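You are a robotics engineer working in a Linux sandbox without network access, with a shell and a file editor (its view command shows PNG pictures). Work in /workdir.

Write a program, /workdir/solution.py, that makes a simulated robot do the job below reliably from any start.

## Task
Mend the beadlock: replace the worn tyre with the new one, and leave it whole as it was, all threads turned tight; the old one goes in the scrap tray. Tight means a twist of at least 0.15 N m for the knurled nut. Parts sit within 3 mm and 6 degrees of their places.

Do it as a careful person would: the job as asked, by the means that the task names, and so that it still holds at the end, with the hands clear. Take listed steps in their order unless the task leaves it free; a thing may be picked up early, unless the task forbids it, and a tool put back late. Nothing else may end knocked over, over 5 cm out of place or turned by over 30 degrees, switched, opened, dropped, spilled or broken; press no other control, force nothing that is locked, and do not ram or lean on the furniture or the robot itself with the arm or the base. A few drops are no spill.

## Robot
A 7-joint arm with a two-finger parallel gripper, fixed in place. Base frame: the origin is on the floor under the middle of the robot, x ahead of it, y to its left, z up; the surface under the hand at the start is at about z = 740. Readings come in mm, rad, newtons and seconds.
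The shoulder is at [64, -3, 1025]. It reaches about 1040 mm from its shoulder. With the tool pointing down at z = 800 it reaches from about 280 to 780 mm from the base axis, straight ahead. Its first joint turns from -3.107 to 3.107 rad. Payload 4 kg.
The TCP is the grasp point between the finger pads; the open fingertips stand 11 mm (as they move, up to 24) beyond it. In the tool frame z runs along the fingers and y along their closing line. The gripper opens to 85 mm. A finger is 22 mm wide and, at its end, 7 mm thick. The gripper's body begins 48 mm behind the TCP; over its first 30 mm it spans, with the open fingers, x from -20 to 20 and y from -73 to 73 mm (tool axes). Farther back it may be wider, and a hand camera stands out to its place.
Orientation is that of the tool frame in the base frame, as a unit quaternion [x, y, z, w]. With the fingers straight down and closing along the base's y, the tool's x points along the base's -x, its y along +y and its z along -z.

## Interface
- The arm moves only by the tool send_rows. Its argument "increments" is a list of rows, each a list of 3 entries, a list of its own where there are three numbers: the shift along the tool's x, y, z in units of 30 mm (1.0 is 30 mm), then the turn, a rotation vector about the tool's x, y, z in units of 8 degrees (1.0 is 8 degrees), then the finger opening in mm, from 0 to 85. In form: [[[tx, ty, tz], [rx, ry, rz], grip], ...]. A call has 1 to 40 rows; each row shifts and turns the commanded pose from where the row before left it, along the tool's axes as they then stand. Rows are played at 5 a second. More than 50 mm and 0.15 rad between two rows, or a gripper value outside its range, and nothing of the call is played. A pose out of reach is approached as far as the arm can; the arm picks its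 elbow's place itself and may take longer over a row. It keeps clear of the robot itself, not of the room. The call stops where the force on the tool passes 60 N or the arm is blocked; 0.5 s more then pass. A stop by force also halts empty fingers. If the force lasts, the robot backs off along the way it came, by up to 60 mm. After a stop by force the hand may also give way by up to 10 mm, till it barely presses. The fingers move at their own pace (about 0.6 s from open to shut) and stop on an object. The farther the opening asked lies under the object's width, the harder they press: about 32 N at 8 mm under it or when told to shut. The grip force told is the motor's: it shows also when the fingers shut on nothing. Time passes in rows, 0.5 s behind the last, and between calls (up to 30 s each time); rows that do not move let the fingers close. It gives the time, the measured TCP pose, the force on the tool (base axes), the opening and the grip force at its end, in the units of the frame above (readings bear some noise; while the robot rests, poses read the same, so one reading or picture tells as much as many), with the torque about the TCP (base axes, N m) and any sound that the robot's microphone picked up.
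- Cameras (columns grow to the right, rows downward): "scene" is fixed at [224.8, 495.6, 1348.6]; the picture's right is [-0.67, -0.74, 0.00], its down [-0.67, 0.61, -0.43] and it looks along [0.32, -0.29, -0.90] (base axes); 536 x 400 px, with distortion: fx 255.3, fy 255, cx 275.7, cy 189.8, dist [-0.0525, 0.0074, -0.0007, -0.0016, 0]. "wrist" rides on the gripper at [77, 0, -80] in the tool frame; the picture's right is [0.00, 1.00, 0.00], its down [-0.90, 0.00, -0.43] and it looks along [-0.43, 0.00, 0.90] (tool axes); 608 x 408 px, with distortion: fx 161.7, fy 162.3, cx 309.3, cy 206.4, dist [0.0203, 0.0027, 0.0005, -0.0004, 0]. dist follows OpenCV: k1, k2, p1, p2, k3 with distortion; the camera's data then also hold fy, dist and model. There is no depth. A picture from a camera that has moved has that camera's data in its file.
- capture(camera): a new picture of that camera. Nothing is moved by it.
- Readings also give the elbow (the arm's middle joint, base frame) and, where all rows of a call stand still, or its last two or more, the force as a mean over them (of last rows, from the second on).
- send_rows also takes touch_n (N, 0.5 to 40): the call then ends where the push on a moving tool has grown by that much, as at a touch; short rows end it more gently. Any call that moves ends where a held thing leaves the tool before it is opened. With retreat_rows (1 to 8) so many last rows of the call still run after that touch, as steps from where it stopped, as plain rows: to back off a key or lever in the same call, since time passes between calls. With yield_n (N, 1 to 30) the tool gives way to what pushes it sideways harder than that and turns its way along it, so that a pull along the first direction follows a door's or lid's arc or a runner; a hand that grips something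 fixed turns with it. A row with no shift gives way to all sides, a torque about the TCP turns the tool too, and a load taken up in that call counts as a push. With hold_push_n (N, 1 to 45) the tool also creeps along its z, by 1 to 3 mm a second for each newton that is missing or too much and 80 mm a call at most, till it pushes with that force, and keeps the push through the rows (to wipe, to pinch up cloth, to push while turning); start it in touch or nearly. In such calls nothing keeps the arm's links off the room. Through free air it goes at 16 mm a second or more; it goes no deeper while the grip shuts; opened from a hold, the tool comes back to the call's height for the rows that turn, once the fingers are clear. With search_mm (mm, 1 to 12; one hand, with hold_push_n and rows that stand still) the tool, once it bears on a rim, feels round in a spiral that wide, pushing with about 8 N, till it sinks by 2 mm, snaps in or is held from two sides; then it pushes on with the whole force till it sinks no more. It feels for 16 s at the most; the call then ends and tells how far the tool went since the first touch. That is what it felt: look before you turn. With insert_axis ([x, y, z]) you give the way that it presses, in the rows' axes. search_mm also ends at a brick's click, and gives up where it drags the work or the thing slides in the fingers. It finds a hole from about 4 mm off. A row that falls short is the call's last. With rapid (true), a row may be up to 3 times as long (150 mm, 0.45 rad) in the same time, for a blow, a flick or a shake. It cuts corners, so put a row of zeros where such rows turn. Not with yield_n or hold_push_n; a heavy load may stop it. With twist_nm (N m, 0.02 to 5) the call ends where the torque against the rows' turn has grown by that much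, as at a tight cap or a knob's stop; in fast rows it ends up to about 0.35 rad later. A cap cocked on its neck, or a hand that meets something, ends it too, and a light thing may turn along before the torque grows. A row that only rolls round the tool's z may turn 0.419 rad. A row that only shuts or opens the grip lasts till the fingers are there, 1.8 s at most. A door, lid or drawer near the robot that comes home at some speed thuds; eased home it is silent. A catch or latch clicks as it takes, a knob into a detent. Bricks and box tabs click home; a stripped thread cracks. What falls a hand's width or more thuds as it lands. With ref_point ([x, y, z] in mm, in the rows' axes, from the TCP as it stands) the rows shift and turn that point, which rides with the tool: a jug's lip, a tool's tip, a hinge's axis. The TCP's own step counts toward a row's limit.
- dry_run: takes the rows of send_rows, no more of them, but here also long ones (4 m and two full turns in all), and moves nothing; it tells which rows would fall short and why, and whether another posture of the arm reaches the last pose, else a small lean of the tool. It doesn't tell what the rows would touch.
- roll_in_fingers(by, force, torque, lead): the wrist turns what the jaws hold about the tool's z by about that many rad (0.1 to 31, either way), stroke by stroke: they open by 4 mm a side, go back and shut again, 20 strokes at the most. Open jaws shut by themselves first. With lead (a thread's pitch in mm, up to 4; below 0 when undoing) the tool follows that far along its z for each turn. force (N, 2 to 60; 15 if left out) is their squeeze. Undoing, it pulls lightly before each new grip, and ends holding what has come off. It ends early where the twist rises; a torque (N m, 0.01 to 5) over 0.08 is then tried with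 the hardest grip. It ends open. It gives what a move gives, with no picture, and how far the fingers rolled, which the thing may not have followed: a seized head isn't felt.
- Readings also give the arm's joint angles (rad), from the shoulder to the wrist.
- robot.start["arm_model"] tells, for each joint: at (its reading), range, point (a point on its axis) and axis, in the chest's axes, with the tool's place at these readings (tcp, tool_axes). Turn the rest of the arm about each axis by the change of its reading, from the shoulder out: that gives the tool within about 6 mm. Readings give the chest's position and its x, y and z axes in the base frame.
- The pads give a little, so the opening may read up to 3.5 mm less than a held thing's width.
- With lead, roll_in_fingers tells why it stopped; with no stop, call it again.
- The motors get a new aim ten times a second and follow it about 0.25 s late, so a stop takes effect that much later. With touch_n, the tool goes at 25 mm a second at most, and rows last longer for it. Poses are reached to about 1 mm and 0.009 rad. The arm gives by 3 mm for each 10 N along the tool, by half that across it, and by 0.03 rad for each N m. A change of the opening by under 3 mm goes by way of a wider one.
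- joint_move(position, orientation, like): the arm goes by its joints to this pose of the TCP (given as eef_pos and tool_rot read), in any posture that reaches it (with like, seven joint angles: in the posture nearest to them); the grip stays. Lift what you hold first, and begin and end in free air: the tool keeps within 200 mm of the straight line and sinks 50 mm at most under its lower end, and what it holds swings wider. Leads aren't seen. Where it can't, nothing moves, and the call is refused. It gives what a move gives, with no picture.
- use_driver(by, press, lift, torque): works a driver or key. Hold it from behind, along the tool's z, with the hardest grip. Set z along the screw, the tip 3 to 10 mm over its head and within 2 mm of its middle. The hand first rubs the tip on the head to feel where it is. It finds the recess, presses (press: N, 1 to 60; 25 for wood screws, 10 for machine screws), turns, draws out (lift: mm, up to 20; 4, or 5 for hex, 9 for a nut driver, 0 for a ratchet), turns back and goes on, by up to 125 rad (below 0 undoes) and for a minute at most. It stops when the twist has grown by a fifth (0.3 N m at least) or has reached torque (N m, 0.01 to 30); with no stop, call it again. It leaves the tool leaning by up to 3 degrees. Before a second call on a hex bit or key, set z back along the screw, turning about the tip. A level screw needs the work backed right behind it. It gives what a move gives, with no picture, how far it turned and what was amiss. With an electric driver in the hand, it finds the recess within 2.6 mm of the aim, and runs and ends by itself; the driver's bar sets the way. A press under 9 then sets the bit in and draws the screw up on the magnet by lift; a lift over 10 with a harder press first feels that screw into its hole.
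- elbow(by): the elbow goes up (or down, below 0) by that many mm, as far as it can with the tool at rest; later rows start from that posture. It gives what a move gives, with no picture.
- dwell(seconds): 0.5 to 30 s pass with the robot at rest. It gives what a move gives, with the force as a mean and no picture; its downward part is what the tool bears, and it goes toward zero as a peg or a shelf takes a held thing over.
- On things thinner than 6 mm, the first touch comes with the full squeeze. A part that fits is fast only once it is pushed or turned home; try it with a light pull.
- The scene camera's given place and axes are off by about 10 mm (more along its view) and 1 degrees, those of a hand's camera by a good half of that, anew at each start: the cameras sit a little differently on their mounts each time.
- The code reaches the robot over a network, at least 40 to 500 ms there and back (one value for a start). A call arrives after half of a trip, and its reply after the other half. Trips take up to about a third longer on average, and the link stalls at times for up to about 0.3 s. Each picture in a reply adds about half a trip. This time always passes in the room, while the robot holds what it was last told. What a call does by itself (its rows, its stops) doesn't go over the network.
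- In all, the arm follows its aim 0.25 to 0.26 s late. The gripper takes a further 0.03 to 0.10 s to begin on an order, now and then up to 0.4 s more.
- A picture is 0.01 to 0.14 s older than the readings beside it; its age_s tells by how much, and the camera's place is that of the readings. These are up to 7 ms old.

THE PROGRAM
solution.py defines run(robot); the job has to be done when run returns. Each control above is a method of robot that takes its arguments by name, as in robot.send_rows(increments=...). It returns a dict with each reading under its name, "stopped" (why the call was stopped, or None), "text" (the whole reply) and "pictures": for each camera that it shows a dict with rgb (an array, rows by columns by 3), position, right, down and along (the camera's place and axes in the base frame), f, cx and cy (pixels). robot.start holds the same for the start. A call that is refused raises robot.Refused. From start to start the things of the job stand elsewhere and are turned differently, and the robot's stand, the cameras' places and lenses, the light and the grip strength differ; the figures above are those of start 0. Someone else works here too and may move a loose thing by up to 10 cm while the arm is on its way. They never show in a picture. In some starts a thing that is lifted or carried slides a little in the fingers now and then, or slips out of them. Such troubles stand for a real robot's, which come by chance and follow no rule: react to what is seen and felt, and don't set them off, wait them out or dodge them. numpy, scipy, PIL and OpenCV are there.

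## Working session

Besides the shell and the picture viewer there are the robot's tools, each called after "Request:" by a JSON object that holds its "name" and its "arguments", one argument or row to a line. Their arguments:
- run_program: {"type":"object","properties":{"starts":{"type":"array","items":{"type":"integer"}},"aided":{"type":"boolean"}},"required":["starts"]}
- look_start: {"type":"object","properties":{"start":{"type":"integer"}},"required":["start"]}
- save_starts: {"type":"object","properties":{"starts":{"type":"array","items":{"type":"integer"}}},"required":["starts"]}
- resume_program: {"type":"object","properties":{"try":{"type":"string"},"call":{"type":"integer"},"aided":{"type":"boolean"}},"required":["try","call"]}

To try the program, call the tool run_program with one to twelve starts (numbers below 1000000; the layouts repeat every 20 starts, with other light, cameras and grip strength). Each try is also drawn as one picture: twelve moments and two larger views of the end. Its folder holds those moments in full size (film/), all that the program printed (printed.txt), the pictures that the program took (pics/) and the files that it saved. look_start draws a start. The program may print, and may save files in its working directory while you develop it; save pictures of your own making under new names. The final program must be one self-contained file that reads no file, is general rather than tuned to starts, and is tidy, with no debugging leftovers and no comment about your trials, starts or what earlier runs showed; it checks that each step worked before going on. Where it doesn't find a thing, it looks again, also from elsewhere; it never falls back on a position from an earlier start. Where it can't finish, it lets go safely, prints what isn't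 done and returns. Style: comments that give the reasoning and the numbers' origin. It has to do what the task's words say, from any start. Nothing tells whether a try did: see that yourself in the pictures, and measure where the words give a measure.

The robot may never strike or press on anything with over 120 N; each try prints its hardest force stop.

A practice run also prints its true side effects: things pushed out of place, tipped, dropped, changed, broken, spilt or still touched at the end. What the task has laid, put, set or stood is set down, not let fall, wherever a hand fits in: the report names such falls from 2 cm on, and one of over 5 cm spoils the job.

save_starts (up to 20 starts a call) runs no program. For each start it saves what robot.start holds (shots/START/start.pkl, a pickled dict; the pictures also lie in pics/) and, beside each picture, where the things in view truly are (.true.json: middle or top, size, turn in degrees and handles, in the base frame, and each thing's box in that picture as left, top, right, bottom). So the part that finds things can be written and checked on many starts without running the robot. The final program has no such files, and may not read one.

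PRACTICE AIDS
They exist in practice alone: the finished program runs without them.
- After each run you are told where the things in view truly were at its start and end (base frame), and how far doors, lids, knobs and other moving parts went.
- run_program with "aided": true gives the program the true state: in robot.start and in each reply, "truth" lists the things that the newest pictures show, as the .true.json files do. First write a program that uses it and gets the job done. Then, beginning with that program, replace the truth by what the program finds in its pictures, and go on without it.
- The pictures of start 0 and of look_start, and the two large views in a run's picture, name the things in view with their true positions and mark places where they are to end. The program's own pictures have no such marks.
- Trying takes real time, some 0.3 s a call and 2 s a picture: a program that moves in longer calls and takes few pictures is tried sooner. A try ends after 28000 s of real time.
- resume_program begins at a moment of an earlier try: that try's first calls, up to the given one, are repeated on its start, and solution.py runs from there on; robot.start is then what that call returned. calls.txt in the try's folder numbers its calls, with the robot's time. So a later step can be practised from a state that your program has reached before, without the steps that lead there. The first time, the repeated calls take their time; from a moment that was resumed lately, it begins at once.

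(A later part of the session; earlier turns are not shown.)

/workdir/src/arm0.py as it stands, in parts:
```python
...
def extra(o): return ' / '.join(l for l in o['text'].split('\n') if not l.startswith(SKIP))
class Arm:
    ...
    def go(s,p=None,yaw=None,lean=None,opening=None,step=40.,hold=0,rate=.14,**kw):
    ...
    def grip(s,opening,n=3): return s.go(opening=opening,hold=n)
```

```bash
cd /workdir; cat src/b_vision.py
```

```text
# -------------------------------------------------------------------- seeing
def stated_pose(picture):
    axes = np.array([picture['right'], picture['down'], picture['along']], float).T
    return np.array(picture['position'], float), Rotation.from_matrix(axes).as_matrix()


class View:
    """A picture with the lens and the pose of the camera that took it."""

    def __init__(self, picture, position, axes):
        self.rgb = picture['rgb'].astype(np.float32)
        self.lens = np.array([[picture['f'], 0, picture['cx']],
                              [0, picture.get('fy', picture['f']), picture['cy']], [0, 0, 1.0]])
        self.dist = np.array(picture.get('dist', np.zeros(5)), float)
        self.nominal = position, axes
        self.position, self.axes = position, axes
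        self.clear = np.ones(self.rgb.shape[:2], np.float32)   # 0 where the hand is in the way

    def correct(self, error):
        """Apply the mount's error: three shifts and three turns, in the camera's axes."""
        position, axes = self.nominal
        self.position = position + axes @ error[:3]
        self.axes = axes @ Rotation.from_rotvec(error[3:6]).as_matrix()

    def project(self, points):
        d = (np.asarray(points, float) - self.position) @ self.axes
        depth = np.maximum(d[..., 2], 1e-3)
        x, y = d[..., 0] / depth, d[..., 1] / depth
        k1, k2, p1, p2, k3 = self.dist
        r2 = np.minimum(x * x + y * y, 6.0)     # the polynomial only holds within the picture
        k = 1 + r2 * (k1 + r2 * (k2 + r2 * k3))
        x, y = (x * k + 2 * p1 * x * y + p2 * (r2 + 2 * np.minimum(x * x, 6.0)),
                y * k + 2 * p2 * x * y + p1 * (r2 + 2 * np.minimum(y * y, 6.0)))
        return np.stack([x, y], -1) * np.diag(self.lens)[:2] + self.lens[:2, 2]

    def onto(self, points, z):
        """Where the sight lines through these points meet the level z."""
        d = points - self.position
        return (self.position + d * ((z - self.position[2]) / d[..., 2:]))[..., :2]

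    def sample(self, image, xy, z):
        """The image's values at the places xy (rows, columns, 2) of the level z."""
        uv = self.project(np.dstack([xy, np.full(xy.shape[:2], z)]))
        uv = np.clip(uv, -1e4, 1e4).astype(np.float32)
        return cv2.remap(image, uv[..., 0], uv[..., 1], cv2.INTER_LINEAR)

    def hide(self, points):
        """Rule out the part of the picture that the hull of these points covers."""
        hull = cv2.convexHull(np.clip(self.project(points), -3000, 3000).astype(np.int32))
        cv2.fillConvexPoly(self.clear, hull, 0)
        cv2.polylines(self.clear, [hull], True, 0, 5)

    def hide_hand(self, position, axes, width):
        """Fingers 22 wide, body 40 by 146 from 48 mm behind the TCP, as the task gives them."""
        half, tip = width / 2, fingertip(width)
        for side in (-1, 1):
            pad = [(12, half, tip), (12, half + 8, tip), (12, half, tip - 40),
                   (12, half + 12, tip - 40)]
            link = [(14, half, tip - 36), (16, half + 22, tip - 36), (20, 75, -48),
                    (20, 75, -70), (20, min(half, 12), -48)]
            body = [(22, 0, -46), (22, 75, -46), (40, 0, -78), (40, 75, -78)]
            for piece in (pad, link, body):
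                corners = np.array([(s * x, side * y, z) for x, y, z in piece for s in (-1, 1)])
                self.hide(position + corners @ axes.T)


def grid(centre, half, step):
    ticks = np.arange(-half, half + step / 2, step)
    return np.dstack(np.meshgrid(centre[0] + ticks, centre[1] + ticks))


def band(inner, outer, step):
    """Kernel that takes the mean over a ring."""
    n = int(outer / step) + 1
    r = np.hypot(*np.mgrid[-n:n + 1, -n:n + 1]) * step
    kernel = ((r >= inner) & (r <= outer)).astype(np.float32)
    return kernel / kernel.sum()


def smooth(image, kernel):
    return cv2.filter2D(image, -1, kernel, borderType=cv2.BORDER_CONSTANT)


def ramp(value, low, high):
    return np.clip((value - low) / (high - low), 0, 1).astype(np.float32)


def peaks(score, places, apart, count):
    """The best `count` local maxima, as (score, place)."""
    score, found = score.copy(), []
    for _ in range(count):
        k = np.unravel_index(score.argmax(), score.shape)
        found.append((float(score[k]), places[k]))
        score[np.linalg.norm(places - places[k], axis=2) < apart] = -np.inf
    return found


def shades(rgb, wood):
    """How much each pixel shows each colour that matters here, from 0 to 1.

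    Colours are logarithmic ratios to the table's wood, which takes out the light
    and the camera's colour cast.  Each ramp starts above the wood's own grain and
    shadows and ends at the thing's colour under glare.
    """
    r, g, b = np.moveaxis(np.log((rgb + 8) / (wood + 8)), -1, 0)
    blue = ramp(b - r, 0.7, 1.0) * ramp(b, -0.7, -0.4)
    yellow = ramp(g - b, 0.10, 0.35) * ramp(r - g, 0.35, 0.2) * ramp(r, -0.9, -0.6)
    shining_brass = ramp(g, 0.15, 0.30) * ramp(g - b, -0.15, 0.0) * ramp(r - g, -0.02, -0.08)
    return {'red': ramp(r - g, 0.12, 0.40) * ramp(g - b, 0.45, 0.25) * ramp(r, -1.0, -0.7),
            'yellow': np.maximum(yellow, shining_brass),
            'dark': ramp(r, -0.30, -0.65) * (1 - blue),
            'blue': blue,
            'white': ((r - g > -0.23) & (g - b < -0.13) & (g > -0.3)).astype(np.float32),
            'wood': ((np.abs(r - g) < 0.10) & (np.abs(g - b) < 0.13)
                     & (np.abs(g) < 0.5)).astype(np.float32)}


def trace(view, image, points, normals, z, reach):
    """Find the edge within `reach` of each point of the level z, along its normal.

    Returns the edge's distance from each point, and where an edge was seen.
    """
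    step = 0.25
    t = np.arange(-reach - 1, reach + 1 + step / 2, step)
    line = points[:, None] + normals[:, None] * t[None, :, None]
    profile = view.sample(image, line, z)
    fall = -ndimage.gaussian_filter1d(profile, 2.5, axis=1, order=1, mode='nearest')
    rows, k = np.arange(len(points)), fall[:, 4:-4].argmax(1) + 4
    before, peak, after = fall[rows, k - 1], fall[rows, k], fall[rows, k + 1]
    seen = (peak > before) & (peak >= after) & (view.sample(view.clear, line, z).min(1) > 0.99)
    if seen.any():
        seen &= peak > max(0.35 * np.median(peak[seen]), 0.005)
    vertex = 0.5 * (before - after) / np.minimum(before - 2 * peak + after, -1e-9)
    return t[k] + step * np.clip(vertex, -1, 1), seen


def silhouette(view, part, xy, base, normals):
    """Points of the part's silhouette as the camera casts it on its middle level."""
    r, z = np.array(part.outline, float).T
    level = base + z.mean()
    scale = (level - view.position[2]) / (base + z - view.position[2])
    centres = view.position[:2] + np.outer(scale, xy - view.position[:2])
    k = (normals @ centres.T + r * scale).argmax(1)
    return centres[k] + normals * (r * scale)[k, None], level


Fit = namedtuple('Fit', 'xy share swell')


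def fit_outline(view, part, xy, base):
    """Slide the part's silhouette onto the edges in the picture.

    share: how much of the visible silhouette lies on an edge, 0 if too little shows.
    swell: how much larger than the part's the radius came out.
    """
    normals = heading(np.linspace(0, 2 * np.pi, 60, endpoint=False))
    design = np.c_[normals, np.ones(len(normals))]
    slack = 0.8 + 0.02 * radius(part)       # knurls and tread blocks roughen the edge
    image = edge_image(view,part)
    xy, swell, share = np.array(xy, float), 0.0, 0.0
    for reach in (4 * slack, 3 * slack, 2 * slack):
        points, level = silhouette(view, part, xy, base, normals)
        offset, seen = trace(view, image, points, normals, level, reach)
        if seen.sum() < 20:
            return Fit(xy, 0.0, 0.0)
        shift = least_squares(lambda x: design[seen] @ x - offset[seen], np.zeros(3),
                              loss='cauchy', f_scale=slack / 2).x
        xy, swell = xy + shift[:2], shift[2]
        visible = view.sample(view.clear, points[None], level)[0] > 0.99
        share = np.sum(seen & (np.abs(design @ shift - offset) < slack)) / max(visible.sum(), 40)
    return Fit(xy, float(share), float(swell))


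def find_part(view, part, near, within, base=TABLE, shun=()):
    """The Fit of a part that lies flat on the level `base`, or None.

    A ring of its colour with none of that colour around it is a candidate; the
    silhouette then has to fit.  `shun` lists (place, distance) to leave out.
    """
    r = radius(part)
    step, margin = max(1.0, r / 20), 2 + 0.15 * r
    level = base + np.mean([z for _, z in part.outline])
    places = grid(near, within + r + 3 * margin, step)
    clear = view.sample(view.clear, places, level)
    colour = view.sample(view.shade[part.colour], places, level) * clear
    body, around = band(part.hole, r - 1, step), band(r + margin, r + 2.5 * margin, step)
    shown = smooth(clear, body)
    score = (smooth(colour, body) / np.maximum(shown, 0.7)
             - smooth(colour, around) / np.maximum(smooth(clear, around), 0.3))
    score[np.linalg.norm(places - near, axis=2) > within] = 0
    for place, distance in shun:
        score[np.linalg.norm(places - place, axis=2) < distance] = 0
    for value, xy in peaks(score, places, r, 4):
        if value > 0.4:
            fit = fit_outline(view, part, xy, base)
            if fit.share > 0.6 and abs(fit.swell) < 1 + 0.04 * r:
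                return fit
    return None


def find_tray(view, near, within):
    """(middle, direction of the long side) of the yellow tray, or None.

    Pixels that are hidden, or dark like a tyre in the tray, count for nothing.
    """
    step, level = 2.5, TRAY_LIP - 6
    places = grid(near, within + 115, step)
    clear = view.sample(view.clear, places, level)
    yellow = view.sample(view.shade['yellow'], places, level) * clear
    other = np.maximum(clear - yellow - view.sample(view.shade['dark'], places, level), 0)
    offsets, best = grid((0, 0), 115, step), (0.0, None, None)
    outside = np.linalg.norm(places - near, axis=2) > within
    for angle in np.radians(np.arange(0, 180, 3)):
        sides = np.abs(offsets @ heading(np.array([angle, angle + np.pi / 2])).T)
        beyond = (sides - TRAY_SIZE / 2).max(2)
        inside = (beyond < 0).astype(np.float32)
        edge = ((beyond >= 0) & (beyond < 12)).astype(np.float32)
        score = (smooth(yellow - 2 * other, inside) - 2 * smooth(yellow, edge)) / inside.sum()
        score[outside] = 0
        k = np.unravel_index(score.argmax(), score.shape)
        if score[k] > best[0]:
            best = (float(score[k]), places[k], angle)
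    return best


def wheel_candidates(view, near, within):
    """Places that look like the whole wheel from above: a red ring in a dark tyre.

    The wheels printed on the leaflet have half the size, and score far lower.
    """
    step = 2.0
    places = grid(near, within + 70, step)
    rgb = view.sample(view.rgb, places, RING_Z) + 8
    r, g, b = np.moveaxis(np.log(rgb), -1, 0)
    red = ramp(np.minimum(r - g, r - 2 * g + b), 0.08, 0.35)
    tyre = band(35, 47, step)
    darker = smooth(g, band(58, 68, step)) - smooth(g, tyre)
    brighter_hub = smooth(r, band(0, 28, step)) - smooth(r, tyre)
    score = ((smooth(red, band(23, 29, step)) - smooth(red, tyre)).clip(0)
             * ramp(darker, 0, 0.5) * ramp(brighter_hub, 0, 0.4))
    score *= smooth(view.sample(view.clear, places, RING_Z), band(0, 50, step)) > 0.8
    return peaks(score, places, 60, 3)


def calibrate(views, guesses, error):
    """Find the spindle's axis and the hand camera's mounting error together.

    The mount is off by several mm.  Seen with the hand turned different ways, that
    error turns with the hand while the wheel stays, which tells the two apart.
    The marks are both edges of the red ring, with radii of about 29 and 23 mm.
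    Returns the error, the axis and the median misfit of the edge points.
    """
    normals = heading(np.linspace(0, 2 * np.pi, 90, endpoint=False))
    radii = np.array([29.0, 22.7])
    x = np.r_[error, np.mean(guesses, 0), radii]
    for reach in (3.0, 1.5, 1.2):
        marks = []
        for view, centre in zip(views, guesses):
            redness = (view.rgb[..., 0] - view.rgb[..., 1]) / 100
            for k, sign in ((8, 1), (9, -1)):
                points = centre + x[k] * normals
                offset, seen = trace(view, redness, points, sign * normals, RING_Z, reach)
                edge = np.c_[points + sign * normals * offset[:, None], np.full(90, RING_Z)]
                for z, r in ((NUT.seat, 17), (CAP.seat, 17), (CAP.seat + height(CAP), 11)):
                    seen &= np.linalg.norm(view.onto(edge, z) - centre, axis=1) > r   # hidden
                marks.append((view, k, (edge[seen] - view.position) @ view.axes))
        if min(len(rays) for _, _, rays in marks) < 20:
            return x[:6], x[6:8], np.inf

        def misfit(x):
            errors = []
            for view, k, rays in marks:
                view.correct(x[:6])
                hits = view.onto(view.position + rays @ view.axes.T, RING_Z)
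                errors.append(np.linalg.norm(hits - x[6:8], axis=1) - x[k])
            # Weighed as edges good to 0.3 mm, a mount to 6 mm and half a degree.
            return np.concatenate(errors + [x[:3] * 0.3 / 6, x[3:6] * 0.3 / 0.008,
                                            3 * (x[8:] - radii)])

        x = least_squares(misfit, x, loss='soft_l1', f_scale=0.3, x_scale='jac').x
        residual = float(np.median(np.abs(misfit(x))))
        guesses = [x[6:8]] * len(views)
    return x[:6], x[6:8], residual
```

```bash
cd /workdir; cat src/arm0.py; cat skel.py; cat ds.py; cat ev.py; cat lg.sh; cat tile.py
```

```text
import numpy as np, cv2, pickle
from collections import namedtuple
from scipy import ndimage as ndi
from scipy.optimize import least_squares
from scipy.spatial.transform import Rotation as Rot
np.set_printoptions(precision=2,suppress=True,linewidth=170)
UP=np.array([0,0,1.])
def at(xy,z): return np.array([xy[0],xy[1],z],float)
def heading(a): return np.array([np.cos(a),np.sin(a)])
def bearing(p): return float(np.arctan2(p[1],p[0]-64))
def wrap(a): return (a+np.pi)%(2*np.pi)-np.pi
def tool_axes(yaw,lean=0.):
    c,s=np.cos(yaw),np.sin(yaw)
    return np.array([[c,s,0],[s,-c,0],[0,0,-1.]])@Rot.from_rotvec([lean,0,0]).as_matrix()
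SKIP=('t:','eef_pos','tool_rot','wrist_force','torque','grip_width','grasp_force','joint angles','elbow','chest','joints allow','mean force')
LOG=open('log.txt','w')
def log(*a): print(*a,file=LOG,flush=True)
def extra(o): return ' / '.join(l for l in o['text'].split('\n') if not l.startswith(SKIP))
class Arm:
    def __init__(s,robot):
        s.robot=robot; s.n=0; s.note(robot.start,'start'); s.aim=s.p.copy(); s.yaw=float(np.arctan2(s.R[1,0],s.R[0,0])); s.lean=0.; s.opening=85.
    def note(s,o,tag=''):
        s.reply=o; s.p=np.array(o['eef_pos'],float); s.R=Rot.from_quat(o['tool_rot']).as_matrix()
        s.width=o['grip_width']; s.force=np.array(o.get('mean force',o['wrist_force']),float); s.torque=np.array(o['torque'],float)
        log(s.n,o['t'],tag,'->',s.p,'F',s.force,'Tz',s.torque[2],'w',s.width,extra(o)); s.n+=1
        return o
    def jump(s,p,yaw,lean=0.,like=None):
        s.note(s.robot.joint_move(position=[float(x) for x in p],orientation=Rot.from_matrix(tool_axes(yaw,lean)).as_quat().tolist(),like=list(like or s.reply['joint angles'])),'jump %s'%np.array(p))
        s.aim,s.yaw,s.lean=np.array(p,float),yaw,lean
    def go(s,p=None,yaw=None,lean=None,opening=None,step=40.,hold=0,rate=.14,**kw):
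        p=s.aim if p is None else np.array(p,float); yaw=s.yaw if yaw is None else yaw; lean=s.lean if lean is None else lean
        if opening is not None: s.opening=float(opening)
        d=p-s.aim; dist=np.linalg.norm(d); turn=np.hypot(yaw-s.yaw,lean-s.lean)
        n=int(np.ceil(max(dist/step,turn/rate)-1e-6))
        rows=[];R=tool_axes(s.yaw,s.lean)
        for k in range(1,n+1):
            R1=tool_axes(s.yaw+(yaw-s.yaw)*k/n,s.lean+(lean-s.lean)*k/n)
            rows.append([(R.T@d/n/30).tolist(),(Rot.from_matrix(R.T@R1).as_rotvec()/np.radians(8)).tolist(),s.opening]); R=R1
        rows+=[[[0,0,0],[0,0,0],s.opening]]*hold
        for i in range(0,len(rows),40):
            o=s.note(s.robot.send_rows(increments=rows[i:i+40],**kw),'go %s y%.2f g%.0f'%(p,yaw,s.opening))
            if o['stopped']:
                if turn*30>dist:
                    mid=(s.yaw+yaw)/2; now=mid+wrap(np.arctan2(s.R[1,0],s.R[0,0])-mid)
                    f=np.clip((now-s.yaw)/(yaw-s.yaw),0,1) if abs(yaw-s.yaw)>1e-3 else 0.
                else: f=np.clip((s.p-s.aim)@d/max(dist,1e-6)**2,0,1)
                s.aim=s.aim+f*d; s.yaw+=f*(yaw-s.yaw); s.lean+=f*(lean-s.lean)
                if 'measured one' in o['stopped']: s.aim=s.p.copy()
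                return o['stopped']
        s.aim,s.yaw,s.lean=p,yaw,lean
    def grip(s,opening,n=3): return s.go(opening=opening,hold=n)
Part=namedtuple('Part','name seat above opening width height')
CAP=Part('hub cap',836,25.5,40,17,13); NUT=Part('knurled nut',824,25,44,30,11); WEIGHT=Part('brass hub weight',817,24.7,42,25.5,7); RIM=Part('outer rim',795,36,32,20,22)
LEAN=np.radians(15)
class Job:
    def __init__(s,robot):
        s.r=robot; s.a=Arm(robot); s.k=0; s.T={}; s.upd(robot.start['truth']); s.where={}
    def upd(s,tr):
        for t in tr: s.T[t['name']]=t
    def snap(s,tag,cam='wrist'):
        a=s.a; o=s.r.capture(camera=cam); a.n+=1; s.upd(o['truth'])
        pic=dict(o['pictures'][cam]); pic.update(p=a.p.copy(),R=a.R.copy(),truth=o['truth'],w=a.width,tag=tag)
        pickle.dump(pic,open('p%02d_%s.pkl'%(s.k,tag),'wb')); s.k+=1
        log('   SNAP',tag,[(t['name'][:5],t.get('centre',t.get('top')),t['yaw'],t.get('tilt')) for t in o['truth'] if any(k in t['name'] for k in('outer','knurl','hub','tyre','tray'))])
    def xy(s,n): t=s.T[n]; return np.array(t.get('centre',t.get('top'))[:2])
    def travel(s,xy,yaw=None,lean=0.,z=900,opening=None):
        a=s.a
        if a.aim[2]<z-5: s.chk(a.go(at(a.aim,z)))
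        s.chk(a.go(at(xy,z),s.yaw if yaw is None else yaw,lean,opening))
    def chk(s,st):
        if st:
            s.snap('stop'); s.a.grip(s.a.opening,5); s.snap('stop2'); s.snap('stopscene','scene'); raise Exception(st)
    def held(s,part):
        if abs(s.a.width-part.width)>3: s.chk('width %.1f %s'%(s.a.width,part.name))
    def park(s,part,xy):
        a=s.a; s.held(part); s.travel(xy); s.snap('hold_'+part.name[:3]); s.held(part)
        s.chk(a.go(at(xy,740+part.above+12)))
        a.go(at(xy,740+part.above-6),step=2,touch_n=5); s.held(part)
        a.grip(part.opening); a.go(at(xy,880),opening=part.opening); a.jump(a.aim,a.yaw); s.snap('parked_'+part.name[:3]); s.where[part.name]=xy
    def off(s,part):
        a=s.a; s.travel(s.W,opening=part.opening); a.go(at(s.W,part.seat+part.above),step=15); a.grip(0,4); s.held(part)
        s.chk(a.go(at(s.W,849+part.above+3),step=5,touch_n=8))
    def fetch(s,part):
        a=s.a; xy=s.where[part.name]
        for i in range(3):
            s.travel(xy,z=880,opening=60); a.grip(60,1); s.snap('find_'+part.name[:3]); n=s.xy(part.name)
            if np.linalg.norm(n-xy)<3: break
            print('MOVED',part.name,xy,n); xy=n
        a.go(at(xy,740+part.above+20),opening=part.opening); a.go(at(xy,740+part.above),step=10); a.grip(0,4); s.held(part)
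        s.travel(s.W); s.snap('over_'+part.name[:3]); s.held(part)
    def insert(s,part,zend,top=845):
        a=s.a; s.chk(a.go(at(s.W,top+part.above+8),hold=1))
        a.go(at(s.W,zend-4),step=2,touch_n=5)
        if a.p[2]>zend+3: a.go(hold=3,hold_push_n=6,search_mm=5)
        log('   INSERTED',part.name,a.p[2]-zend); s.held(part)
    def leave(s,part):
        a=s.a; a.grip(part.opening); a.go(at(a.aim,890),step=20); a.jump(at(s.W,890),a.yaw); s.snap('on_'+part.name[:3])
    def tyre_pick(s,name,zc,yaw):
        a=s.a; out=heading(yaw-np.pi/2); R=tool_axes(yaw,LEAN); y,z=R[:,1],R[:,2]
        c=s.xy(name)
        for i in range(3):
            s.travel(c+out*60,yaw,LEAN,opening=48); s.snap('find_'+name[:3]); n=s.xy(name)
            if np.linalg.norm(n-c)<2: break
            print('MOVED',name,c,n); c=n
        p=at(c+out*42.3,zc+23.5)
        a.go(p+y*2.5-z*40); s.chk(a.go(p+y*2.5,step=5,touch_n=8)); a.go(p,opening=38,hold=1); a.grip(0,3)
        s.chk(a.go(p+UP*25,step=5,touch_n=12)); s.chk(a.go(at(p,900))); s.snap('hold_'+name[:3])
    def tyre_put(s,c,zc,yaw,tag):
        a=s.a; out=heading(yaw-np.pi/2); R=tool_axes(yaw,LEAN); y,z=R[:,1],R[:,2]
        s.travel(c+out*42.3,yaw,LEAN); s.snap('over_'+tag)
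        if tag=='tray' and np.linalg.norm(s.xy('scrap tray')-c)>3:
            print('MOVED tray',c,s.xy('scrap tray')); return s.tyre_put(s.xy('scrap tray'),zc,yaw,tag)
        p=at(c+out*42.3,zc+23.5)
        s.chk(a.go(p+UP*28,step=20,hold=1)); s.snap('low_'+tag); a.go(p-UP*5,step=2,touch_n=5); log('   TYRE',a.p[2]-p[2])
        a.grip(40,2); a.go(a.aim+y*3,opening=48); a.go(a.aim-z*70,step=20); a.jump(at(a.aim,900),yaw,LEAN); s.snap('put_'+tag)
    def run(s):
        a=s.a; W=s.W=s.xy('hub cap')+0.; az=bearing(W); s.yaw=az-1.57
        a.jump(at(W-77*heading(az+1.5),960),az+1.5,like=[az,.6,0,1.3,0,1.2,1.5]); a.grip(85,1); s.snap('cal0')
        a.go(at(W,885),hold=1); s.snap('cal1')
        a.go(at(W-77*heading(az-.0),890),az-0.,hold=1); s.snap('cal2')
        a.go(at(W-77*heading(s.yaw),960),s.yaw,hold=1); s.snap('cal3')
        a.go(at(W,885),hold=1); s.snap('cal4')
        front=np.array([0,-1.]) if W[1]>0 else np.array([-1.,0]); side=np.array([-front[1],front[0]])
        spots=[W+front*125+side*k for k in(-95,-35,25,95)]
        s.off(CAP); s.park(CAP,spots[0])
        s.travel(W,az-2.7,opening=44); s.snap('nut'); z=849.; a.go(at(W,z),step=15); tot=0
        for i in range(12):
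            a.grip(0,3); f0=a.force[2]
            if i==0:
                for j in range(4): a.go(yaw=a.yaw+.08,hold=2)
            tot+=az+2.7-a.yaw; z+=5.4/2/np.pi
            a.go(at(W,z),az+2.7,rate=.4,hold=3); f0=a.force[2]
            a.go(at(W,z+2.5),hold=4); log('   PULL',i,tot,a.force[2]-f0,f0)
            if a.force[2]-f0>-1.8: break
            a.go(at(W,z)); a.grip(44,2); a.go(yaw=az-2.7,rate=.4)
        s.chk(a.go(at(W,880),step=4,touch_n=8)); a.go(yaw=s.yaw,rate=.4); s.park(NUT,spots[1])
        s.off(WEIGHT); s.park(WEIGHT,spots[2]); s.off(RIM); s.park(RIM,spots[3])
        s.tyre_pick('worn tyre',785,s.yaw)
        ty=np.radians(s.T['scrap tray']['yaw']); c=s.xy('scrap tray')
        yaw=min((bearing(c)+wrap(ty+np.radians(k)+np.pi/2-bearing(c)) for k in(42,138,222,318)),key=lambda y:abs(y-bearing(c)+1.57))
        s.tyre_put(c,766,yaw,'tray')
        c=s.xy('new tyre'); s.tyre_pick('new tyre',762,bearing(c)-1.9); s.tyre_put(W,785,s.yaw,'wheel')
        for p in (RIM,WEIGHT): s.fetch(p); s.insert(p,p.seat+p.above); s.leave(p)
        s.fetch(NUT); s.chk(a.go(yaw=az+2.7,rate=.4)); s.insert(NUT,855.7); z=a.aim[2]-.5; tot=0
        for i in range(12):
            a.grip(0,3); z-=5.4/2/np.pi; y0=a.yaw
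            st=a.go(at(W,z),az-2.7,rate=.4,hold=2,twist_nm=.12); tot+=y0-a.yaw
            if st: break
            a.grip(44,2); a.go(yaw=az+2.7,rate=.4)
        log('   SCREWED',tot,a.torque[2])
        for i in range(6):
            a.grip(0,2)
            if abs(a.torque[2])>.25: break
            a.go(yaw=a.yaw-.1,hold=2)
        a.grip(44,3); a.go(at(W,890),step=20); a.go(yaw=s.yaw,rate=.4); s.leave(NUT)
        s.fetch(CAP); s.insert(CAP,861.5); s.leave(CAP)
        a.go(at(W,960),opening=85); s.snap('end')
def run(robot):
    j=Job(robot)
    try: j.run()
    except Exception as e: print('FAILED',repr(e)[:200],'call',j.a.n)
import pickle,glob,numpy as np,cv2,os
for f in sorted(glob.glob('/workdir/src/[ab]_*.py')): exec(open(f).read())
np.set_printoptions(precision=2,suppress=True,linewidth=170)
_a=np.radians(25.4); M0=np.array([[0,1,0],[-np.cos(_a),0,-np.sin(_a)],[-np.sin(_a),0,np.cos(_a)]]).T
def view(f,err=np.zeros(6),d=np.zeros(3)):
    p=pickle.load(open(f,'rb')); sp,sa=stated_pose(p); v=View(p,sp-d,sa); v.correct(err); v.hide_hand(p['p'],p['R'],p['w'])
    v.T={t['name']:t for t in p['truth'] or []}; v.pic=p; return v
def txy(v,n):
    t=v.T.get(n); return None if t is None else np.array(t.get('centre',t.get('top'))[:2])
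def sheet(L,nc,f='v/t.png'):
    L=[np.clip(x,0,255).astype(np.uint8) for x in L]; L=[x if x.ndim==3 else np.dstack([x]*3) for x in L]
    while len(L)%nc: L.append(np.zeros_like(L[0]))
    cv2.imwrite(f,np.vstack([np.hstack(L[i:i+nc]) for i in range(0,len(L),nc)])[...,::-1])
import json
_C={};_D={}
def setup(d):
    if d in _C: return _C[d]
    fs=sorted(glob.glob(d+'/p*cal*.pkl')) or [d+'/%s.pkl'%n for n in('survey','c0','c1','c3','c4')]
    V=[view(f) for f in fs]
    A=np.vstack([np.c_[v.pic['R'][:2,:2],np.eye(2)] for v in V]); b=np.concatenate([(v.position-v.pic['p'])[:2] for v in V])
    dd=np.r_[np.linalg.lstsq(A,b,rcond=None)[0][2:],0]; _D[d]=dd
    V=[view(f,d=dd) for f in fs]; W=txy(V[0],'hub cap')
    N=[v for v in V if gap(v.position,W)<40]
    C=[wheel_candidates(v,W,40)[0] for v in N]
    err,axis,res=calibrate(N,[c[1] for c in C],np.zeros(6))
    for v in V: v.correct(err)
    err,axis,res=calibrate(V,[axis]*len(V),err)
    g=grid(W,150,3); r=np.linalg.norm(g-W,axis=2)
    wood=np.median(np.vstack([v.sample(v.rgb,g,740)[(v.sample(v.clear,g,740)>.99)&(r>80)&(r<150)] for v in V]),0)
    _C[d]=(err,axis,res,wood,W,[round(c[0],2) for c in C]); return _C[d]
def cview(f):
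    err,axis,res,wood,W,_=setup(os.path.dirname(f)); v=view(f,err,_D[os.path.dirname(f)]); v.wood=wood; v.shade=shades(v.rgb,wood); return v
from ds import *
import sys,time
N={'hub cap':CAP,'knurled nut':NUT,'brass hub weight':WEIGHT,'outer rim':RIM,'new tyre':TYRE}
res={n:[] for n in N}; tr=[]
for f in sorted(glob.glob(sys.argv[1])):
    if 'scene' in f: continue
    v=cview(f); W=setup(os.path.dirname(f))[4]
    for n,part in N.items():
        t=v.T.get(n)
        if not t or 'foot_top_z' not in t or t['foot_top_z'][0]>742 or t['tilt']>5: continue
        c=txy(v,n); d=c-v.position[:2]; ang=np.degrees(np.arctan(np.linalg.norm(d)/(v.position[2]-750)))
        g=grid(c,radius(part)+3,3); 
        if ang>45 or v.sample(v.clear,g,750).min()<.99: continue
        shun=[(W,60)]+([(txy(v,'scrap tray'),60)] if txy(v,'scrap tray') is not None else [])
        fit=find_part(v,part,c+[30,-40],120,shun=shun)
        if fit is None or gap(fit.xy,c)>2.5: print('BAD',f[5:],n,round(ang),fit,fit_outline(v,part,c,740))
        else:
            u=d/np.linalg.norm(d); e=fit.xy-c; res[n].append([ang,e@u,u[0]*e[1]-u[1]*e[0],fit.share,fit.swell])
    if 'cal' in f or 'tray' in f or 'wor' in f:
        t=[t for t in v.pic['truth'] if t['name']=='scrap tray']
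        if t:
            c=np.array(t[0].get('top',t[0].get('centre'))[:2]); t0=time.time(); sc,xy,a=find_tray(v,c+[30,30],120)
            tr.append((f[9:],round(sc,2),None if xy is None else round(gap(xy,c),1),None if xy is None else round((np.degrees(a)-t[0]['yaw']+90)%180-90)))
for n,r in res.items():
    r=np.array(r); print(n,len(r),'mean',r.mean(0),'sd',r.std(0),'min',r.min(0),'max',r.max(0))
if len(sys.argv)>2:
  for t in tr: print(t[0][5:-4],*t[1:],end=' | ')
print(time.time()-t0)
#!/bin/bash
# lg.sh dir pattern after
sed 's/; the commanded pose now lies.*//; s/the force on the tool changed by as much as was asked/TOUCH/; s/; the commanded pose is now the measured one//' runs/$1/log.txt | grep -A${3:-10} -m1 -- "$2" | sed 's/  */ /g; s/\.0,/,/g; s/\.0]/]/g' | cut -c1-${4:-210}
import sys,cv2,numpy as np,pickle
# tile.py out ncol scale [x0,y0,x1,y1] files...
out,nc,sc,box=sys.argv[1],int(sys.argv[2]),float(sys.argv[3]),sys.argv[4]
L=[]
for f in sys.argv[5:]:
    im=pickle.load(open(f,'rb'))['rgb'][...,::-1] if f.endswith('pkl') else cv2.imread(f)
    if box!='-':
        x0,y0,x1,y1=map(int,box.split(',')); im=im[y0:y1,x0:x1]
    im=cv2.resize(im,None,fx=sc,fy=sc,interpolation=cv2.INTER_CUBIC)
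    cv2.putText(im,'/'.join(f.split('/')[-2:])[-34:],(3,14),0,0.45,(0,255,0),1)
    L.append(im)
h=max(i.shape[0] for i in L);w=max(i.shape[1] for i in L)
L=[cv2.copyMakeBorder(i,0,h-i.shape[0],0,w-i.shape[1],0) for i in L]
while len(L)%nc: L.append(np.zeros_like(L[0]))
cv2.imwrite(out,np.vstack([np.hstack(L[i:i+nc]) for i in range(0,len(L),nc)]))
```

View /workdir/start0/pics/000_scene.png

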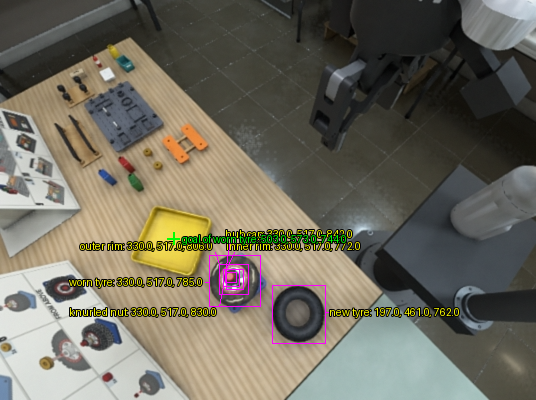

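```bash
cd /workdir; ls runs; ls runs/018_start0; ./lg.sh 018_start0 "INSERTED knurled" 60 200
```

```text
002_start1
003_start0
004_start0
005_start0
006_start0
007_start0
008_start0
009_start0
010_start0
011_start0
012_start0
013_start0
014_start1
014_start12
014_start15
014_start17
014_start18
014_start19
014_start2
014_start3
014_start5
014_start6
015_start0
015_start1
015_start18
016_start0
016_start1
016_start18
017_start0
018_start0
018_start13
018_start2
018_start3
018_start7
018_start8
019_start3
020_start3
021_start3
calls.txt
film
film.png
log.txt
p00_cal0.pkl
p01_cal1.pkl
p02_cal2.pkl
p03_cal3.pkl
p04_cal4.pkl
p05_hold_hub.pkl
p06_parked_hub.pkl
p07_nut.pkl
p08_hold_knu.pkl
p09_parked_knu.pkl
p10_hold_bra.pkl
p11_parked_bra.pkl
p12_hold_out.pkl
p13_parked_out.pkl
p14_find_wor.pkl
p15_hold_wor.pkl
p16_over_tray.pkl
p17_low_tray.pkl
p18_put_tray.pkl
p19_find_new.pkl
p20_hold_new.pkl
p21_over_wheel.pkl
p22_low_wheel.pkl
p23_put_wheel.pkl
p24_find_out.pkl
p25_over_out.pkl
p26_on_out.pkl
p27_find_bra.pkl
p28_over_bra.pkl
p29_on_bra.pkl
p30_find_knu.pkl
p31_over_knu.pkl
p32_on_knu.pkl
p33_find_hub.pkl
p34_over_hub.pkl
p35_on_hub.pkl
p36_end.pkl
pics
printed.txt
solution.py
 INSERTED knurled nut 0.599999999999909
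193 352.1 go [330.8 517.3 856.3] y3.80 g0 -> [330.8 517.3 856.3] F [ 0.34 -0.13 -0.18] Tz -0.01 w 29.7 
194 357.8 go [330. 517. 854.94] y-1.60 g0 -> [330.2 517.7 855.7] F [1.11 0.48 0.14] Tz 0.03 w 29.7 
195 359.2 go [330. 517. 854.94] y-1.60 g44 -> [328.7 517. 854.2] F [0.59 0.17 0.28] Tz 0.0 w 44.0 
196 364.6 go [330. 517. 854.94] y3.80 g44 -> [330.2 517. 855.2] F [-0.2 0. -0.8] Tz 0.01 w 44.0 
197 366.4 go [330. 517. 854.94] y3.80 g0 -> [330.1 516.7 855.2] F [ 0.87 -1.19 0.09] Tz 0.01 w 29.2 
198 372.2 go [330. 517. 854.08] y-1.60 g0 -> [330.2 516.9 854.3] F [ 1.03 -2.61 2.55] Tz 0.0 w 29.2 
199 373.6 go [330. 517. 854.08] y-1.60 g44 -> [329.8 517.3 854. ] F [ 0.06 -0.44 0.23] Tz -0.01 w 44.1 
200 379.0 go [330. 517. 854.08] y3.80 g44 -> [330.4 517.5 853.9] F [-1.2 0.2 0.2] Tz -0.01 w 44.1 
201 380.6 go [330. 517. 854.08] y3.80 g0 -> [330.4 517.1 853.4] F [ 0.53 -0.58 0.17] Tz 0.0 w 29.5 
202 386.3 go [330. 517. 853.22] y-1.60 g0 -> [330.4 517.4 852.6] F [-0.01 -0.65 1.91] Tz -0.03 w 29.5 
203 387.7 go [330. 517. 853.22] y-1.60 g44 -> [330.3 517.4 851.3] F [ 0.06 -0.23 0.61] Tz -0.03 w 44.8 
204 392.9 go [330. 517. 853.22] y3.80 g44 -> [329.9 518.1 852.5] F [-0.1 0.4 -0.5] Tz 0.01 w 44.8 
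205 394.5 go [330. 517. 853.22] y3.80 g0 -> [330.8 517.4 852.4] F [ 1.07 -1.34 0.26] Tz -0.01 w 29.7 
206 400.2 go [330. 517. 852.36] y-1.60 g0 -> [330.4 517.2 851.5] F [-0.39 -3.18 1.26] Tz 0.03 w 29.7 
207 401.6 go [330. 517. 852.36] y-1.60 g44 -> [329.5 517.2 850.9] F [-0.17 -0.92 0.34] Tz -0.01 w 44.3 
208 406.9 go [330. 517. 852.36] y3.80 g44 -> [330.5 517.7 851.3] F [0.1 0. 0.2] Tz -0.01 w 44.3 
209 408.5 go [330. 517. 852.36] y3.80 g0 -> [330.6 517.2 851.4] F [ 0.36 -1.09 0.16] Tz 0.04 w 29.4 
210 414.3 go [330. 517. 851.5] y-1.60 g0 -> [330.4 517.2 850.7] F [ 0.14 -2.19 2. ] Tz -0.02 w 29.4 
211 415.7 go [330. 517. 851.5] y-1.60 g44 -> [330.4 517.4 849.4] F [ 0.12 -0.13 0.52] Tz 0.02 w 43.9 
212 421.2 go [330. 517. 851.5] y3.80 g44 -> [330. 517.3 849.1] F [ 0. 0.7 -0.1] Tz -0.02 w 43.9 
213 422.8 go [330. 517. 851.5] y3.80 g0 -> [330.2 517. 849.6] F [ 0.81 -1.35 -0.07] Tz 0.0 w 29.4 
214 428.5 go [330. 517. 850.64] y-1.60 g0 -> [330.3 516.7 848.8] F [ 0.13 -1.08 2.69] Tz -0.04 w 29.4 
215 430.0 go [330. 517. 850.64] y-1.60 g44 -> [329.7 516.8 847.8] F [-0.13 -0.19 0.6 ] Tz -0.01 w 44.3 
216 435.4 go [330. 517. 850.64] y3.80 g44 -> [330.3 518. 847.4] F [ 0.9 -0.6 0.3] Tz -0.03 w 44.3 
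217 437.0 go [330. 517. 850.64] y3.80 g0 -> [330.6 517.4 847.5] F [ 0.57 -1.33 0.53] Tz -0.03 w 30.2 
218 442.7 go [330. 517. 849.78] y-1.60 g0 -> [330.4 517.6 847. ] F [ 0.06 -2.46 1.21] Tz -0.03 w 30.2 
219 444.1 go [330. 517. 849.78] y-1.60 g44 -> [330.2 517.5 846.8] F [-0.01 -0.62 0.2 ] Tz 0.0 w 43.9 
220 449.4 go [330. 517. 849.78] y3.80 g44 -> [330.1 517.2 847. ] F [-0.8 -0.4 -0.9] Tz -0.02 w 43.9 
221 451.0 go [330. 517. 849.78] y3.80 g0 -> [330.4 517.1 846.4] F [ 0.32 -0.56 0.38] Tz 0.0 w 29.3 
222 453.3 go [330. 517. 848.92] y-1.60 g0 -> [330.1 517.2 846.1] F [ 0.8 0.7 -0.1] Tz -0.12 w 29.2 stopped in row 5: the torque grew by the amount asked
 SCREWED 39.25697818613824 -0.12
223 454.5 go [330.1 517.2 846.1] y2.34 g0 -> [330.1 517.1 846.1] F [-0.67 0.07 0.17] Tz -0.04 w 29.2 
224 455.9 go [330.1 517.2 846.1] y2.24 g0 -> [330.1 517.2 846.1] F [-0.13 0.21 0.13] Tz 0.1 w 29.2 
225 457.1 go [330.1 517.2 846.1] y2.24 g0 -> [330.1 517.2 846.1] F [0.16 0.35 0.26] Tz 0.06 w 29.2 
226 458.5 go [330.1 517.2 846.1] y2.14 g0 -> [330.2 517.2 846. ] F [0.61 0.17 0.84] Tz 0.13 w 29.2 
227 459.8 go [330.1 517.2 846.1] y2.14 g0 -> [330.2 517.2 846. ] F [0.48 0.2 0.24] Tz 0.09 w 29.2 
228 461.2 go [330.1 517.2 846.1] y2.04 g0 -> [330.2 517.2 846. ] F [ 0.29 -0.06 0.52] Tz 0.19 w 29.2 
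229 462.4 go [330.1 517.2 846.1] y2.04 g0 -> [330.3 517.2 846. ] F [ 0.05 -0.12 0.18] Tz 0.23 w 29.2 
230 463.8 go [330.1 517.2 846.1] y1.94 g0 -> [330.2 517.2 846. ] F [0.03 0.15 0.57] Tz 0.14 w 29.2 
231 465.0 go [330.1 517.2 846.1] y1.94 g0 -> [330.2 517.2 846. ] F [-0.04 -0.05 0.57] Tz 0.05 w 29.2 
232 466.4 go [330.1 517.2 846.1] y1.84 g0 -> [330.3 517.2 846. ] F [ 0.5 -0.37 0.24] Tz 0.14 w 29.2 
233 467.6 go [330.1 517.2 846.1] y1.84 g0 -> [330.3 517.2 846. ] F [0.24 0.09 0.36] Tz 0.18 w 29.2 
234 469.1 go [330.1 517.2 846.1] y1.74 g0 -> [330.3 517.2 846. ] F [0.14 0.08 0.55] Tz 0.17 w 29.2 
235 470.7 go [330.1 517.2 846.1] y1.74 g44 -> [330.3 517.3 846. ] F [0.21 0.03 0.13] Tz 0.04 w 44.4 
236 472.1 go [330. 517. 890.] y1.74 g44 -> [330.3 516.6 890. ] F [ 0. -0.4 0.4] Tz 0.0 w 44.4 
237 474.8 go [330. 517. 890.] y-0.47 g44 -> [330.8 517.1 890.2] F [0.2 0.4 0.1] Tz 0.0 w 44.4 
238 476.1 go [330. 517. 890.] y-0.47 g44 -> [330.9 517. 889.9] F [0.22 0.1 0.09] Tz 0.0 w 44.4 
239 477.3 jump [330. 517. 890.] -> [330.3 516.9 889.9] F [-0.1 -0.2 0.8] Tz 0.02 w 44.4 
 SNAP on_knu [('new t', [331, 517, 785], 91, 0), ('outer', [331, 517, 806], 0, 0), ('brass', [331, 517, 820], 0, 0), ('knurl', [330, 517, 829], -122, 0), ('hub c', [235, 393, 746], 0, 0), ('worn ', [5
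241 480.1 go [235. 392. 880.] y-0.47 g60 -> [232.8 391.8 879.3] F [ 0.1 -0.2 0. ] Tz 0.02 w 60.5 
242 481.9 go [235. 392. 880.] y-0.47 g60 -> [232.1 391.4 879.6] F [ 0. 0.15 -0.11] Tz 0.0 w 60.5 
 SNAP find_hub [('new t', [331, 517, 785], 91, 0), ('outer', [331, 517, 806], 0, 0), ('brass', [331, 517, 820], 0, 0), ('knurl', [330, 517, 829], -122, 0), ('hub c', [235, 393, 746], 0, 0), ('worn ', 
244 484.0 go [235. 392. 785.5] y-0.47 g40 -> [234.2 391.8 785.2] F [-0.2 -0.4 -0.5] Tz 0.0 w 40.5 
245 485.2 go [235. 392. 765.5] y-0.47 g40 -> [234.2 391.1 765.1] F [ 0.4 0.1 -0.5] Tz 0.05 w 40.5 
246 487.2 go [235. 392. 765.5] y-0.47 g0 -> [234.1 391.3 765.5] F [0.03 0.03 0.48] Tz -0.01 w 16.8 
247 488.8 go [235. 392. 900.] y-0.47 g0 -> [233.4 392.7 900.6] F [-0.6 0.6 -0.1] Tz 0.01 w 16.8 
248 490.6 go [330. 517. 900.] y-0.47 g0 -> [330.7 517.6 899.7] F [ 0.6 -0.5 -0.3] Tz 0.01 w 16.8 
 SNAP over_hub [('new t', [331, 517, 785], 91, 0), ('outer', [331, 517, 806], 0, 0), ('brass', [331, 517, 820], 0, 0), ('knurl', [330, 517, 829], -122, 0), ('hub c', [331, 517, 881], 0, 2), ('worn ', 
250 492.2 go [330. 517. 878.5] y-0.47 g0 -> [329.9 517.6 878. ] F [ 0.1 0.5 -0.1] Tz 0.0 w 16.8 
251 495.3 go [330. 517. 857.5] y-0.47 g0 -> [329.8 517.3 862.3] F [-0.4 -0.4 0.6] Tz 0.0 w 16.8 stopped in row 11: TOUCH
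```

```bash
cd /workdir; sed -n '220,226p' runs/018_start0/calls.txt | cut -c1-200; cat src/arm0.py > solution.py; cat >> solution.py <<'EOF'
def nut(robot):
    o=robot.capture(camera='wrist'); t=[t for t in o['truth'] if 'knurl' in t['name']]
    return t and (t[0]['yaw'],t[0].get('centre'))
def run(robot):
    a=Arm(robot); a.opening=0
    print('start',a.yaw,nut(robot))
    for i in range(5):
        st=a.go(yaw=a.yaw-.4,rate=.05,hold=0,twist_nm=.25)
        print(i,round(np.arctan2(a.R[1,0],a.R[0,0]),2),a.torque,a.reply['grasp_force'],st,nut(robot))
        a.grip(0,3); print('   ',a.torque)
    a.grip(44,3)
    o=robot.roll_in_fingers(by=3,force=30,torque=.3,lead=1); print(o['text']); print(nut(robot))
EOF
```

```text
220 449.4 s send_rows
221 451.0 s send_rows
222 453.3 s send_rows
223 454.5 s send_rows
224 455.9 s send_rows
225 457.1 s send_rows
226 458.5 s send_rows
```

Request:
{"name": "resume_program", "arguments": {
  "try": "runs/018_start0",
  "call": 222,
  "aided": true
}}

```text
start 0: the program ran to its end; ended at 486 s after 19 calls; force stops 0; side effects: none; picture: runs/022_start0/film.png
truly, at the start (base frame, mm): inner rim middle [330.0, 517.0, 772.0], turned 0.0 degrees; new tyre middle [197.0, 461.0, 762.0], turned 83.0 degrees; outer rim middle [330.0, 517.0, 806.0], turned 0.0 degrees; knurled nut middle [330.0, 517.0, 830.0], turned 0.0 degrees; hub cap middle [330.0, 517.0, 842.0], turned 0.0 degrees; worn tyre middle [330.0, 517.0, 785.0], turned 0.0 degrees; scrap tray top [503.0, 573.0, 744.0], turned 35.0 degrees
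truly, at the end (base frame, mm): inner rim middle [330.0, 517.0, 772.0], turned 4.0 degrees; new tyre middle [331.0, 517.0, 785.0], turned 91.0 degrees; outer rim middle [331.0, 517.0, 806.0], turned 0.0 degrees; brass hub weight middle [331.0, 517.0, 820.0], turned 1.0 degrees; knurled nut middle [330.0, 517.0, 829.0], turned -119.0 degrees; hub cap middle [235.0, 393.0, 746.0], turned 0.0 degrees; worn tyre middle [503.0, 572.0, 766.0], turned 14.0 degrees; scrap tray top [503.0, 573.0, 744.0], turned 35.0 degrees; scrap tray middle [503.0, 573.0, 753.0], turned 35.0 degrees; leaflet middle [407.0, 851.0, 873.0], turned 10.0 degrees; green jerry can middle [694.0, 567.0, 764.0], turned -7.0 degrees; thumb nut middle [707.0, 497.0, 748.0], turned 0.0 degrees; sand ladder middle [720.0, 433.0, 752.0], turned 0.0 degrees; ladder rest middle [720.0, 402.0, 745.0], turned 0.0 degrees; sand ladder middle [720.0, 371.0, 752.0], turned 0.0 degrees; red jerry can middle [760.0, 560.0, 764.0], turned 4.0 degrees
start 2.338632582138386 (-88.0, [330.0, 517.0, 829.0])
0 2.07 [ 0.1  -0.2  -0.08] 32.3 stopped in row 6: the torque grew by the amount asked; the commanded pose is now the measured one (-104.0, [330.0, 517.0, 829.0])
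    [ 0.16 -0.05 -0.01]
1 2.01 [ 0.08 -0.07 -0.14] 32.5 stopped in row 3: the torque grew by the amount asked; the commanded pose is now the measured one (-108.0, [330.0, 517.0, 829.0])
    [-0.05  0.   -0.02]
2 1.99 [-0.03  0.08 -0.21] 32.0 stopped in row 2: the torque grew by the amount asked; the commanded pose is now the measured one (-109.0, [330.0, 517.0, 829.0])
    [ 0.02 -0.18  0.02]
3 1.98 [ 0.    0.05 -0.12] 32.4 stopped in row 2: the torque grew by the amount asked; the commanded pose is now the measured one (-110.0, [330.0, 517.0, 829.0])
    [-0.14  0.02  0.05]
4 1.93 [-0.01  0.18 -0.32] 32.1 stopped in row 3: the torque grew by the amount asked; the commanded pose is now the measured one (-113.0, [330.0, 517.0, 829.0])
    [-0.01 -0.13 -0.01]
t: 485.1
eef_pos: [330.0, 517.1, 846.1]
tool_rot: [0.597, 0.802, -0.001, 0.003]
wrist_force: [-0.7, 0.1, -0.7]
mean force: [-0.02, 0.13, -0.05]
torque: [-0.01, -0.06, -0.01]
grip_width: 44.0
grasp_force: 0.1
joint angles: [1.012, 0.838, -0.152, 1.248, 0.136, 1.068, 0.681]
elbow: [229.5, 262.8, 1306.3]
chest position: [-0.1, 0.0, 1024.8]
chest axes: [[1.0, 0.0, 0.0], [0.0, 1.0, 0.0], [0.0, 0.0, 1.0]]
fingers rolled: 0.017
strokes: 2
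stopped: the twist at the wrist rose to the torque asked for
(-119.0, [330.0, 517.0, 829.0])
```

```bash
cd /workdir; cat src/arm0.py > solution.py; cat >> solution.py <<'EOF'
def nut(robot):
    o=robot.capture(camera='wrist'); t=[t for t in o['truth'] if 'knurl' in t['name']]
    return t and t[0]['yaw']
def run(robot):
    a=Arm(robot); a.opening=0
    for i in range(12):
        T=[]
        for k in range(3):
            a.go(yaw=a.yaw-.04,rate=.02); T.append(a.torque[2])
        print(i,round(np.degrees(np.arctan2(a.R[1,0],a.R[0,0]))),np.array(T),nut(robot),extra(a.reply))
    for i in range(12):
        T=[]
        for k in range(3):
            a.go(yaw=a.yaw+.03,rate=.015); T.append(a.torque[2])
        print(i,round(np.degrees(np.arctan2(a.R[1,0],a.R[0,0]))),np.array(T),nut(robot),extra(a.reply))
EOF
./lg.sh 018_start0 "SNAP nut" 14 160;  ./lg.sh 018_start0 "SNAP over_knu" 5 160
```

```text
 SNAP nut [('new t', [197, 461, 762], 83, 0), ('outer', [330, 517, 806], 0, 0), ('knurl', [330, 517, 830], 0, 0), ('hub c', [235, 393, 746], 0, 0), ('worn ', [3
28 39.8 go [330. 517. 849.] y-1.60 g44 -> [330. 515.9 849. ] F [0.7 0.7 0. ] Tz 0.0 w 44.1 
29 41.4 go [330. 517. 849.] y-1.60 g0 -> [330.1 515.7 848.5] F [0.22 0.03 0.11] Tz 0.02 w 29.7 
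30 42.8 go [330. 517. 849.] y-1.52 g0 -> [330.1 515.8 848.5] F [-1.06 -2.77 1.13] Tz -0.14 w 29.7 
31 44.2 go [330. 517. 849.] y-1.44 g0 -> [330.2 515.8 848.6] F [-1.2 -3.05 0.43] Tz -0.11 w 29.7 
32 45.6 go [330. 517. 849.] y-1.36 g0 -> [330.3 515.7 848.5] F [-0.87 -3.19 0.01] Tz -0.1 w 29.7 
33 47.0 go [330. 517. 849.] y-1.28 g0 -> [330.4 515.8 848.5] F [-0.92 -3.06 -0.27] Tz -0.09 w 29.7 
34 52.6 go [330. 517. 849.86] y3.80 g0 -> [329.2 516.1 849.4] F [-2.94 -2.51 -2.5 ] Tz 0.02 w 29.7 
35 54.4 go [330. 517. 852.36] y3.80 g0 -> [329.3 516.1 849.4] F [-2.91 -1.53 -5.81] Tz 0.01 w 29.7 
 PULL 0 5.08 -3.3099999999999996 -2.5
36 55.4 go [330. 517. 849.86] y3.80 g0 -> [329.3 516.1 849.4] F [-1.1 -3.2 -1.8] Tz 0.03 w 29.7 
37 57.2 go [330. 517. 849.86] y3.80 g44 -> [329.4 516.1 849.4] F [-0.34 -0.19 -0.2 ] Tz 0.02 w 44.0 
38 62.5 go [330. 517. 849.86] y-1.60 g44 -> [329.9 517.1 850.4] F [ 0.2 0.5 -0.4] Tz 0.03 w 44.0 
39 64.1 go [330. 517. 849.86] y-1.60 g0 -> [330.2 517.1 850.2] F [0.14 0.01 0.04] Tz -0.01 w 29.0 
40 70.0 go [330. 517. 850.72] y3.80 g0 -> [330.4 517. 851.1] F [-1.04 -0.42 -3.53] Tz 0.06 w 29.0 
 SNAP over_knu [('new t', [331, 517, 785], 91, 0), ('outer', [331, 517, 806], 0, 0), ('brass', [331, 517, 820], 1, 0), ('knurl', [330, 517, 879], 119, 0), ('hub
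189 339.0 go [330. 517. 900.] y3.80 g0 -> [329.9 516.9 899.8] F [ 0.4 -0.4 0.2] Tz 0.01 w 29.7 
190 340.3 go [330. 517. 878.] y3.80 g0 -> [329.6 516.5 878.3] F [0.5 0.2 0.6] Tz 0.01 w 29.7 
191 342.6 go [330. 517. 851.7] y3.80 g0 -> [330.3 517.3 868.4] F [0.7 0.2 0. ] Tz 0.02 w 29.7 stopped in row 8: TOUCH
192 350.7 go [330. 517. 868.4] y3.80 g0 -> [330.8 517.3 856.3] F [1.98 0.33 4.57] Tz 0.01 w 29.7 the tool went since the first touch: [0.2, 0.1, 0] / stopped in
 INSERTED knurled nut 0.599999999999909
```

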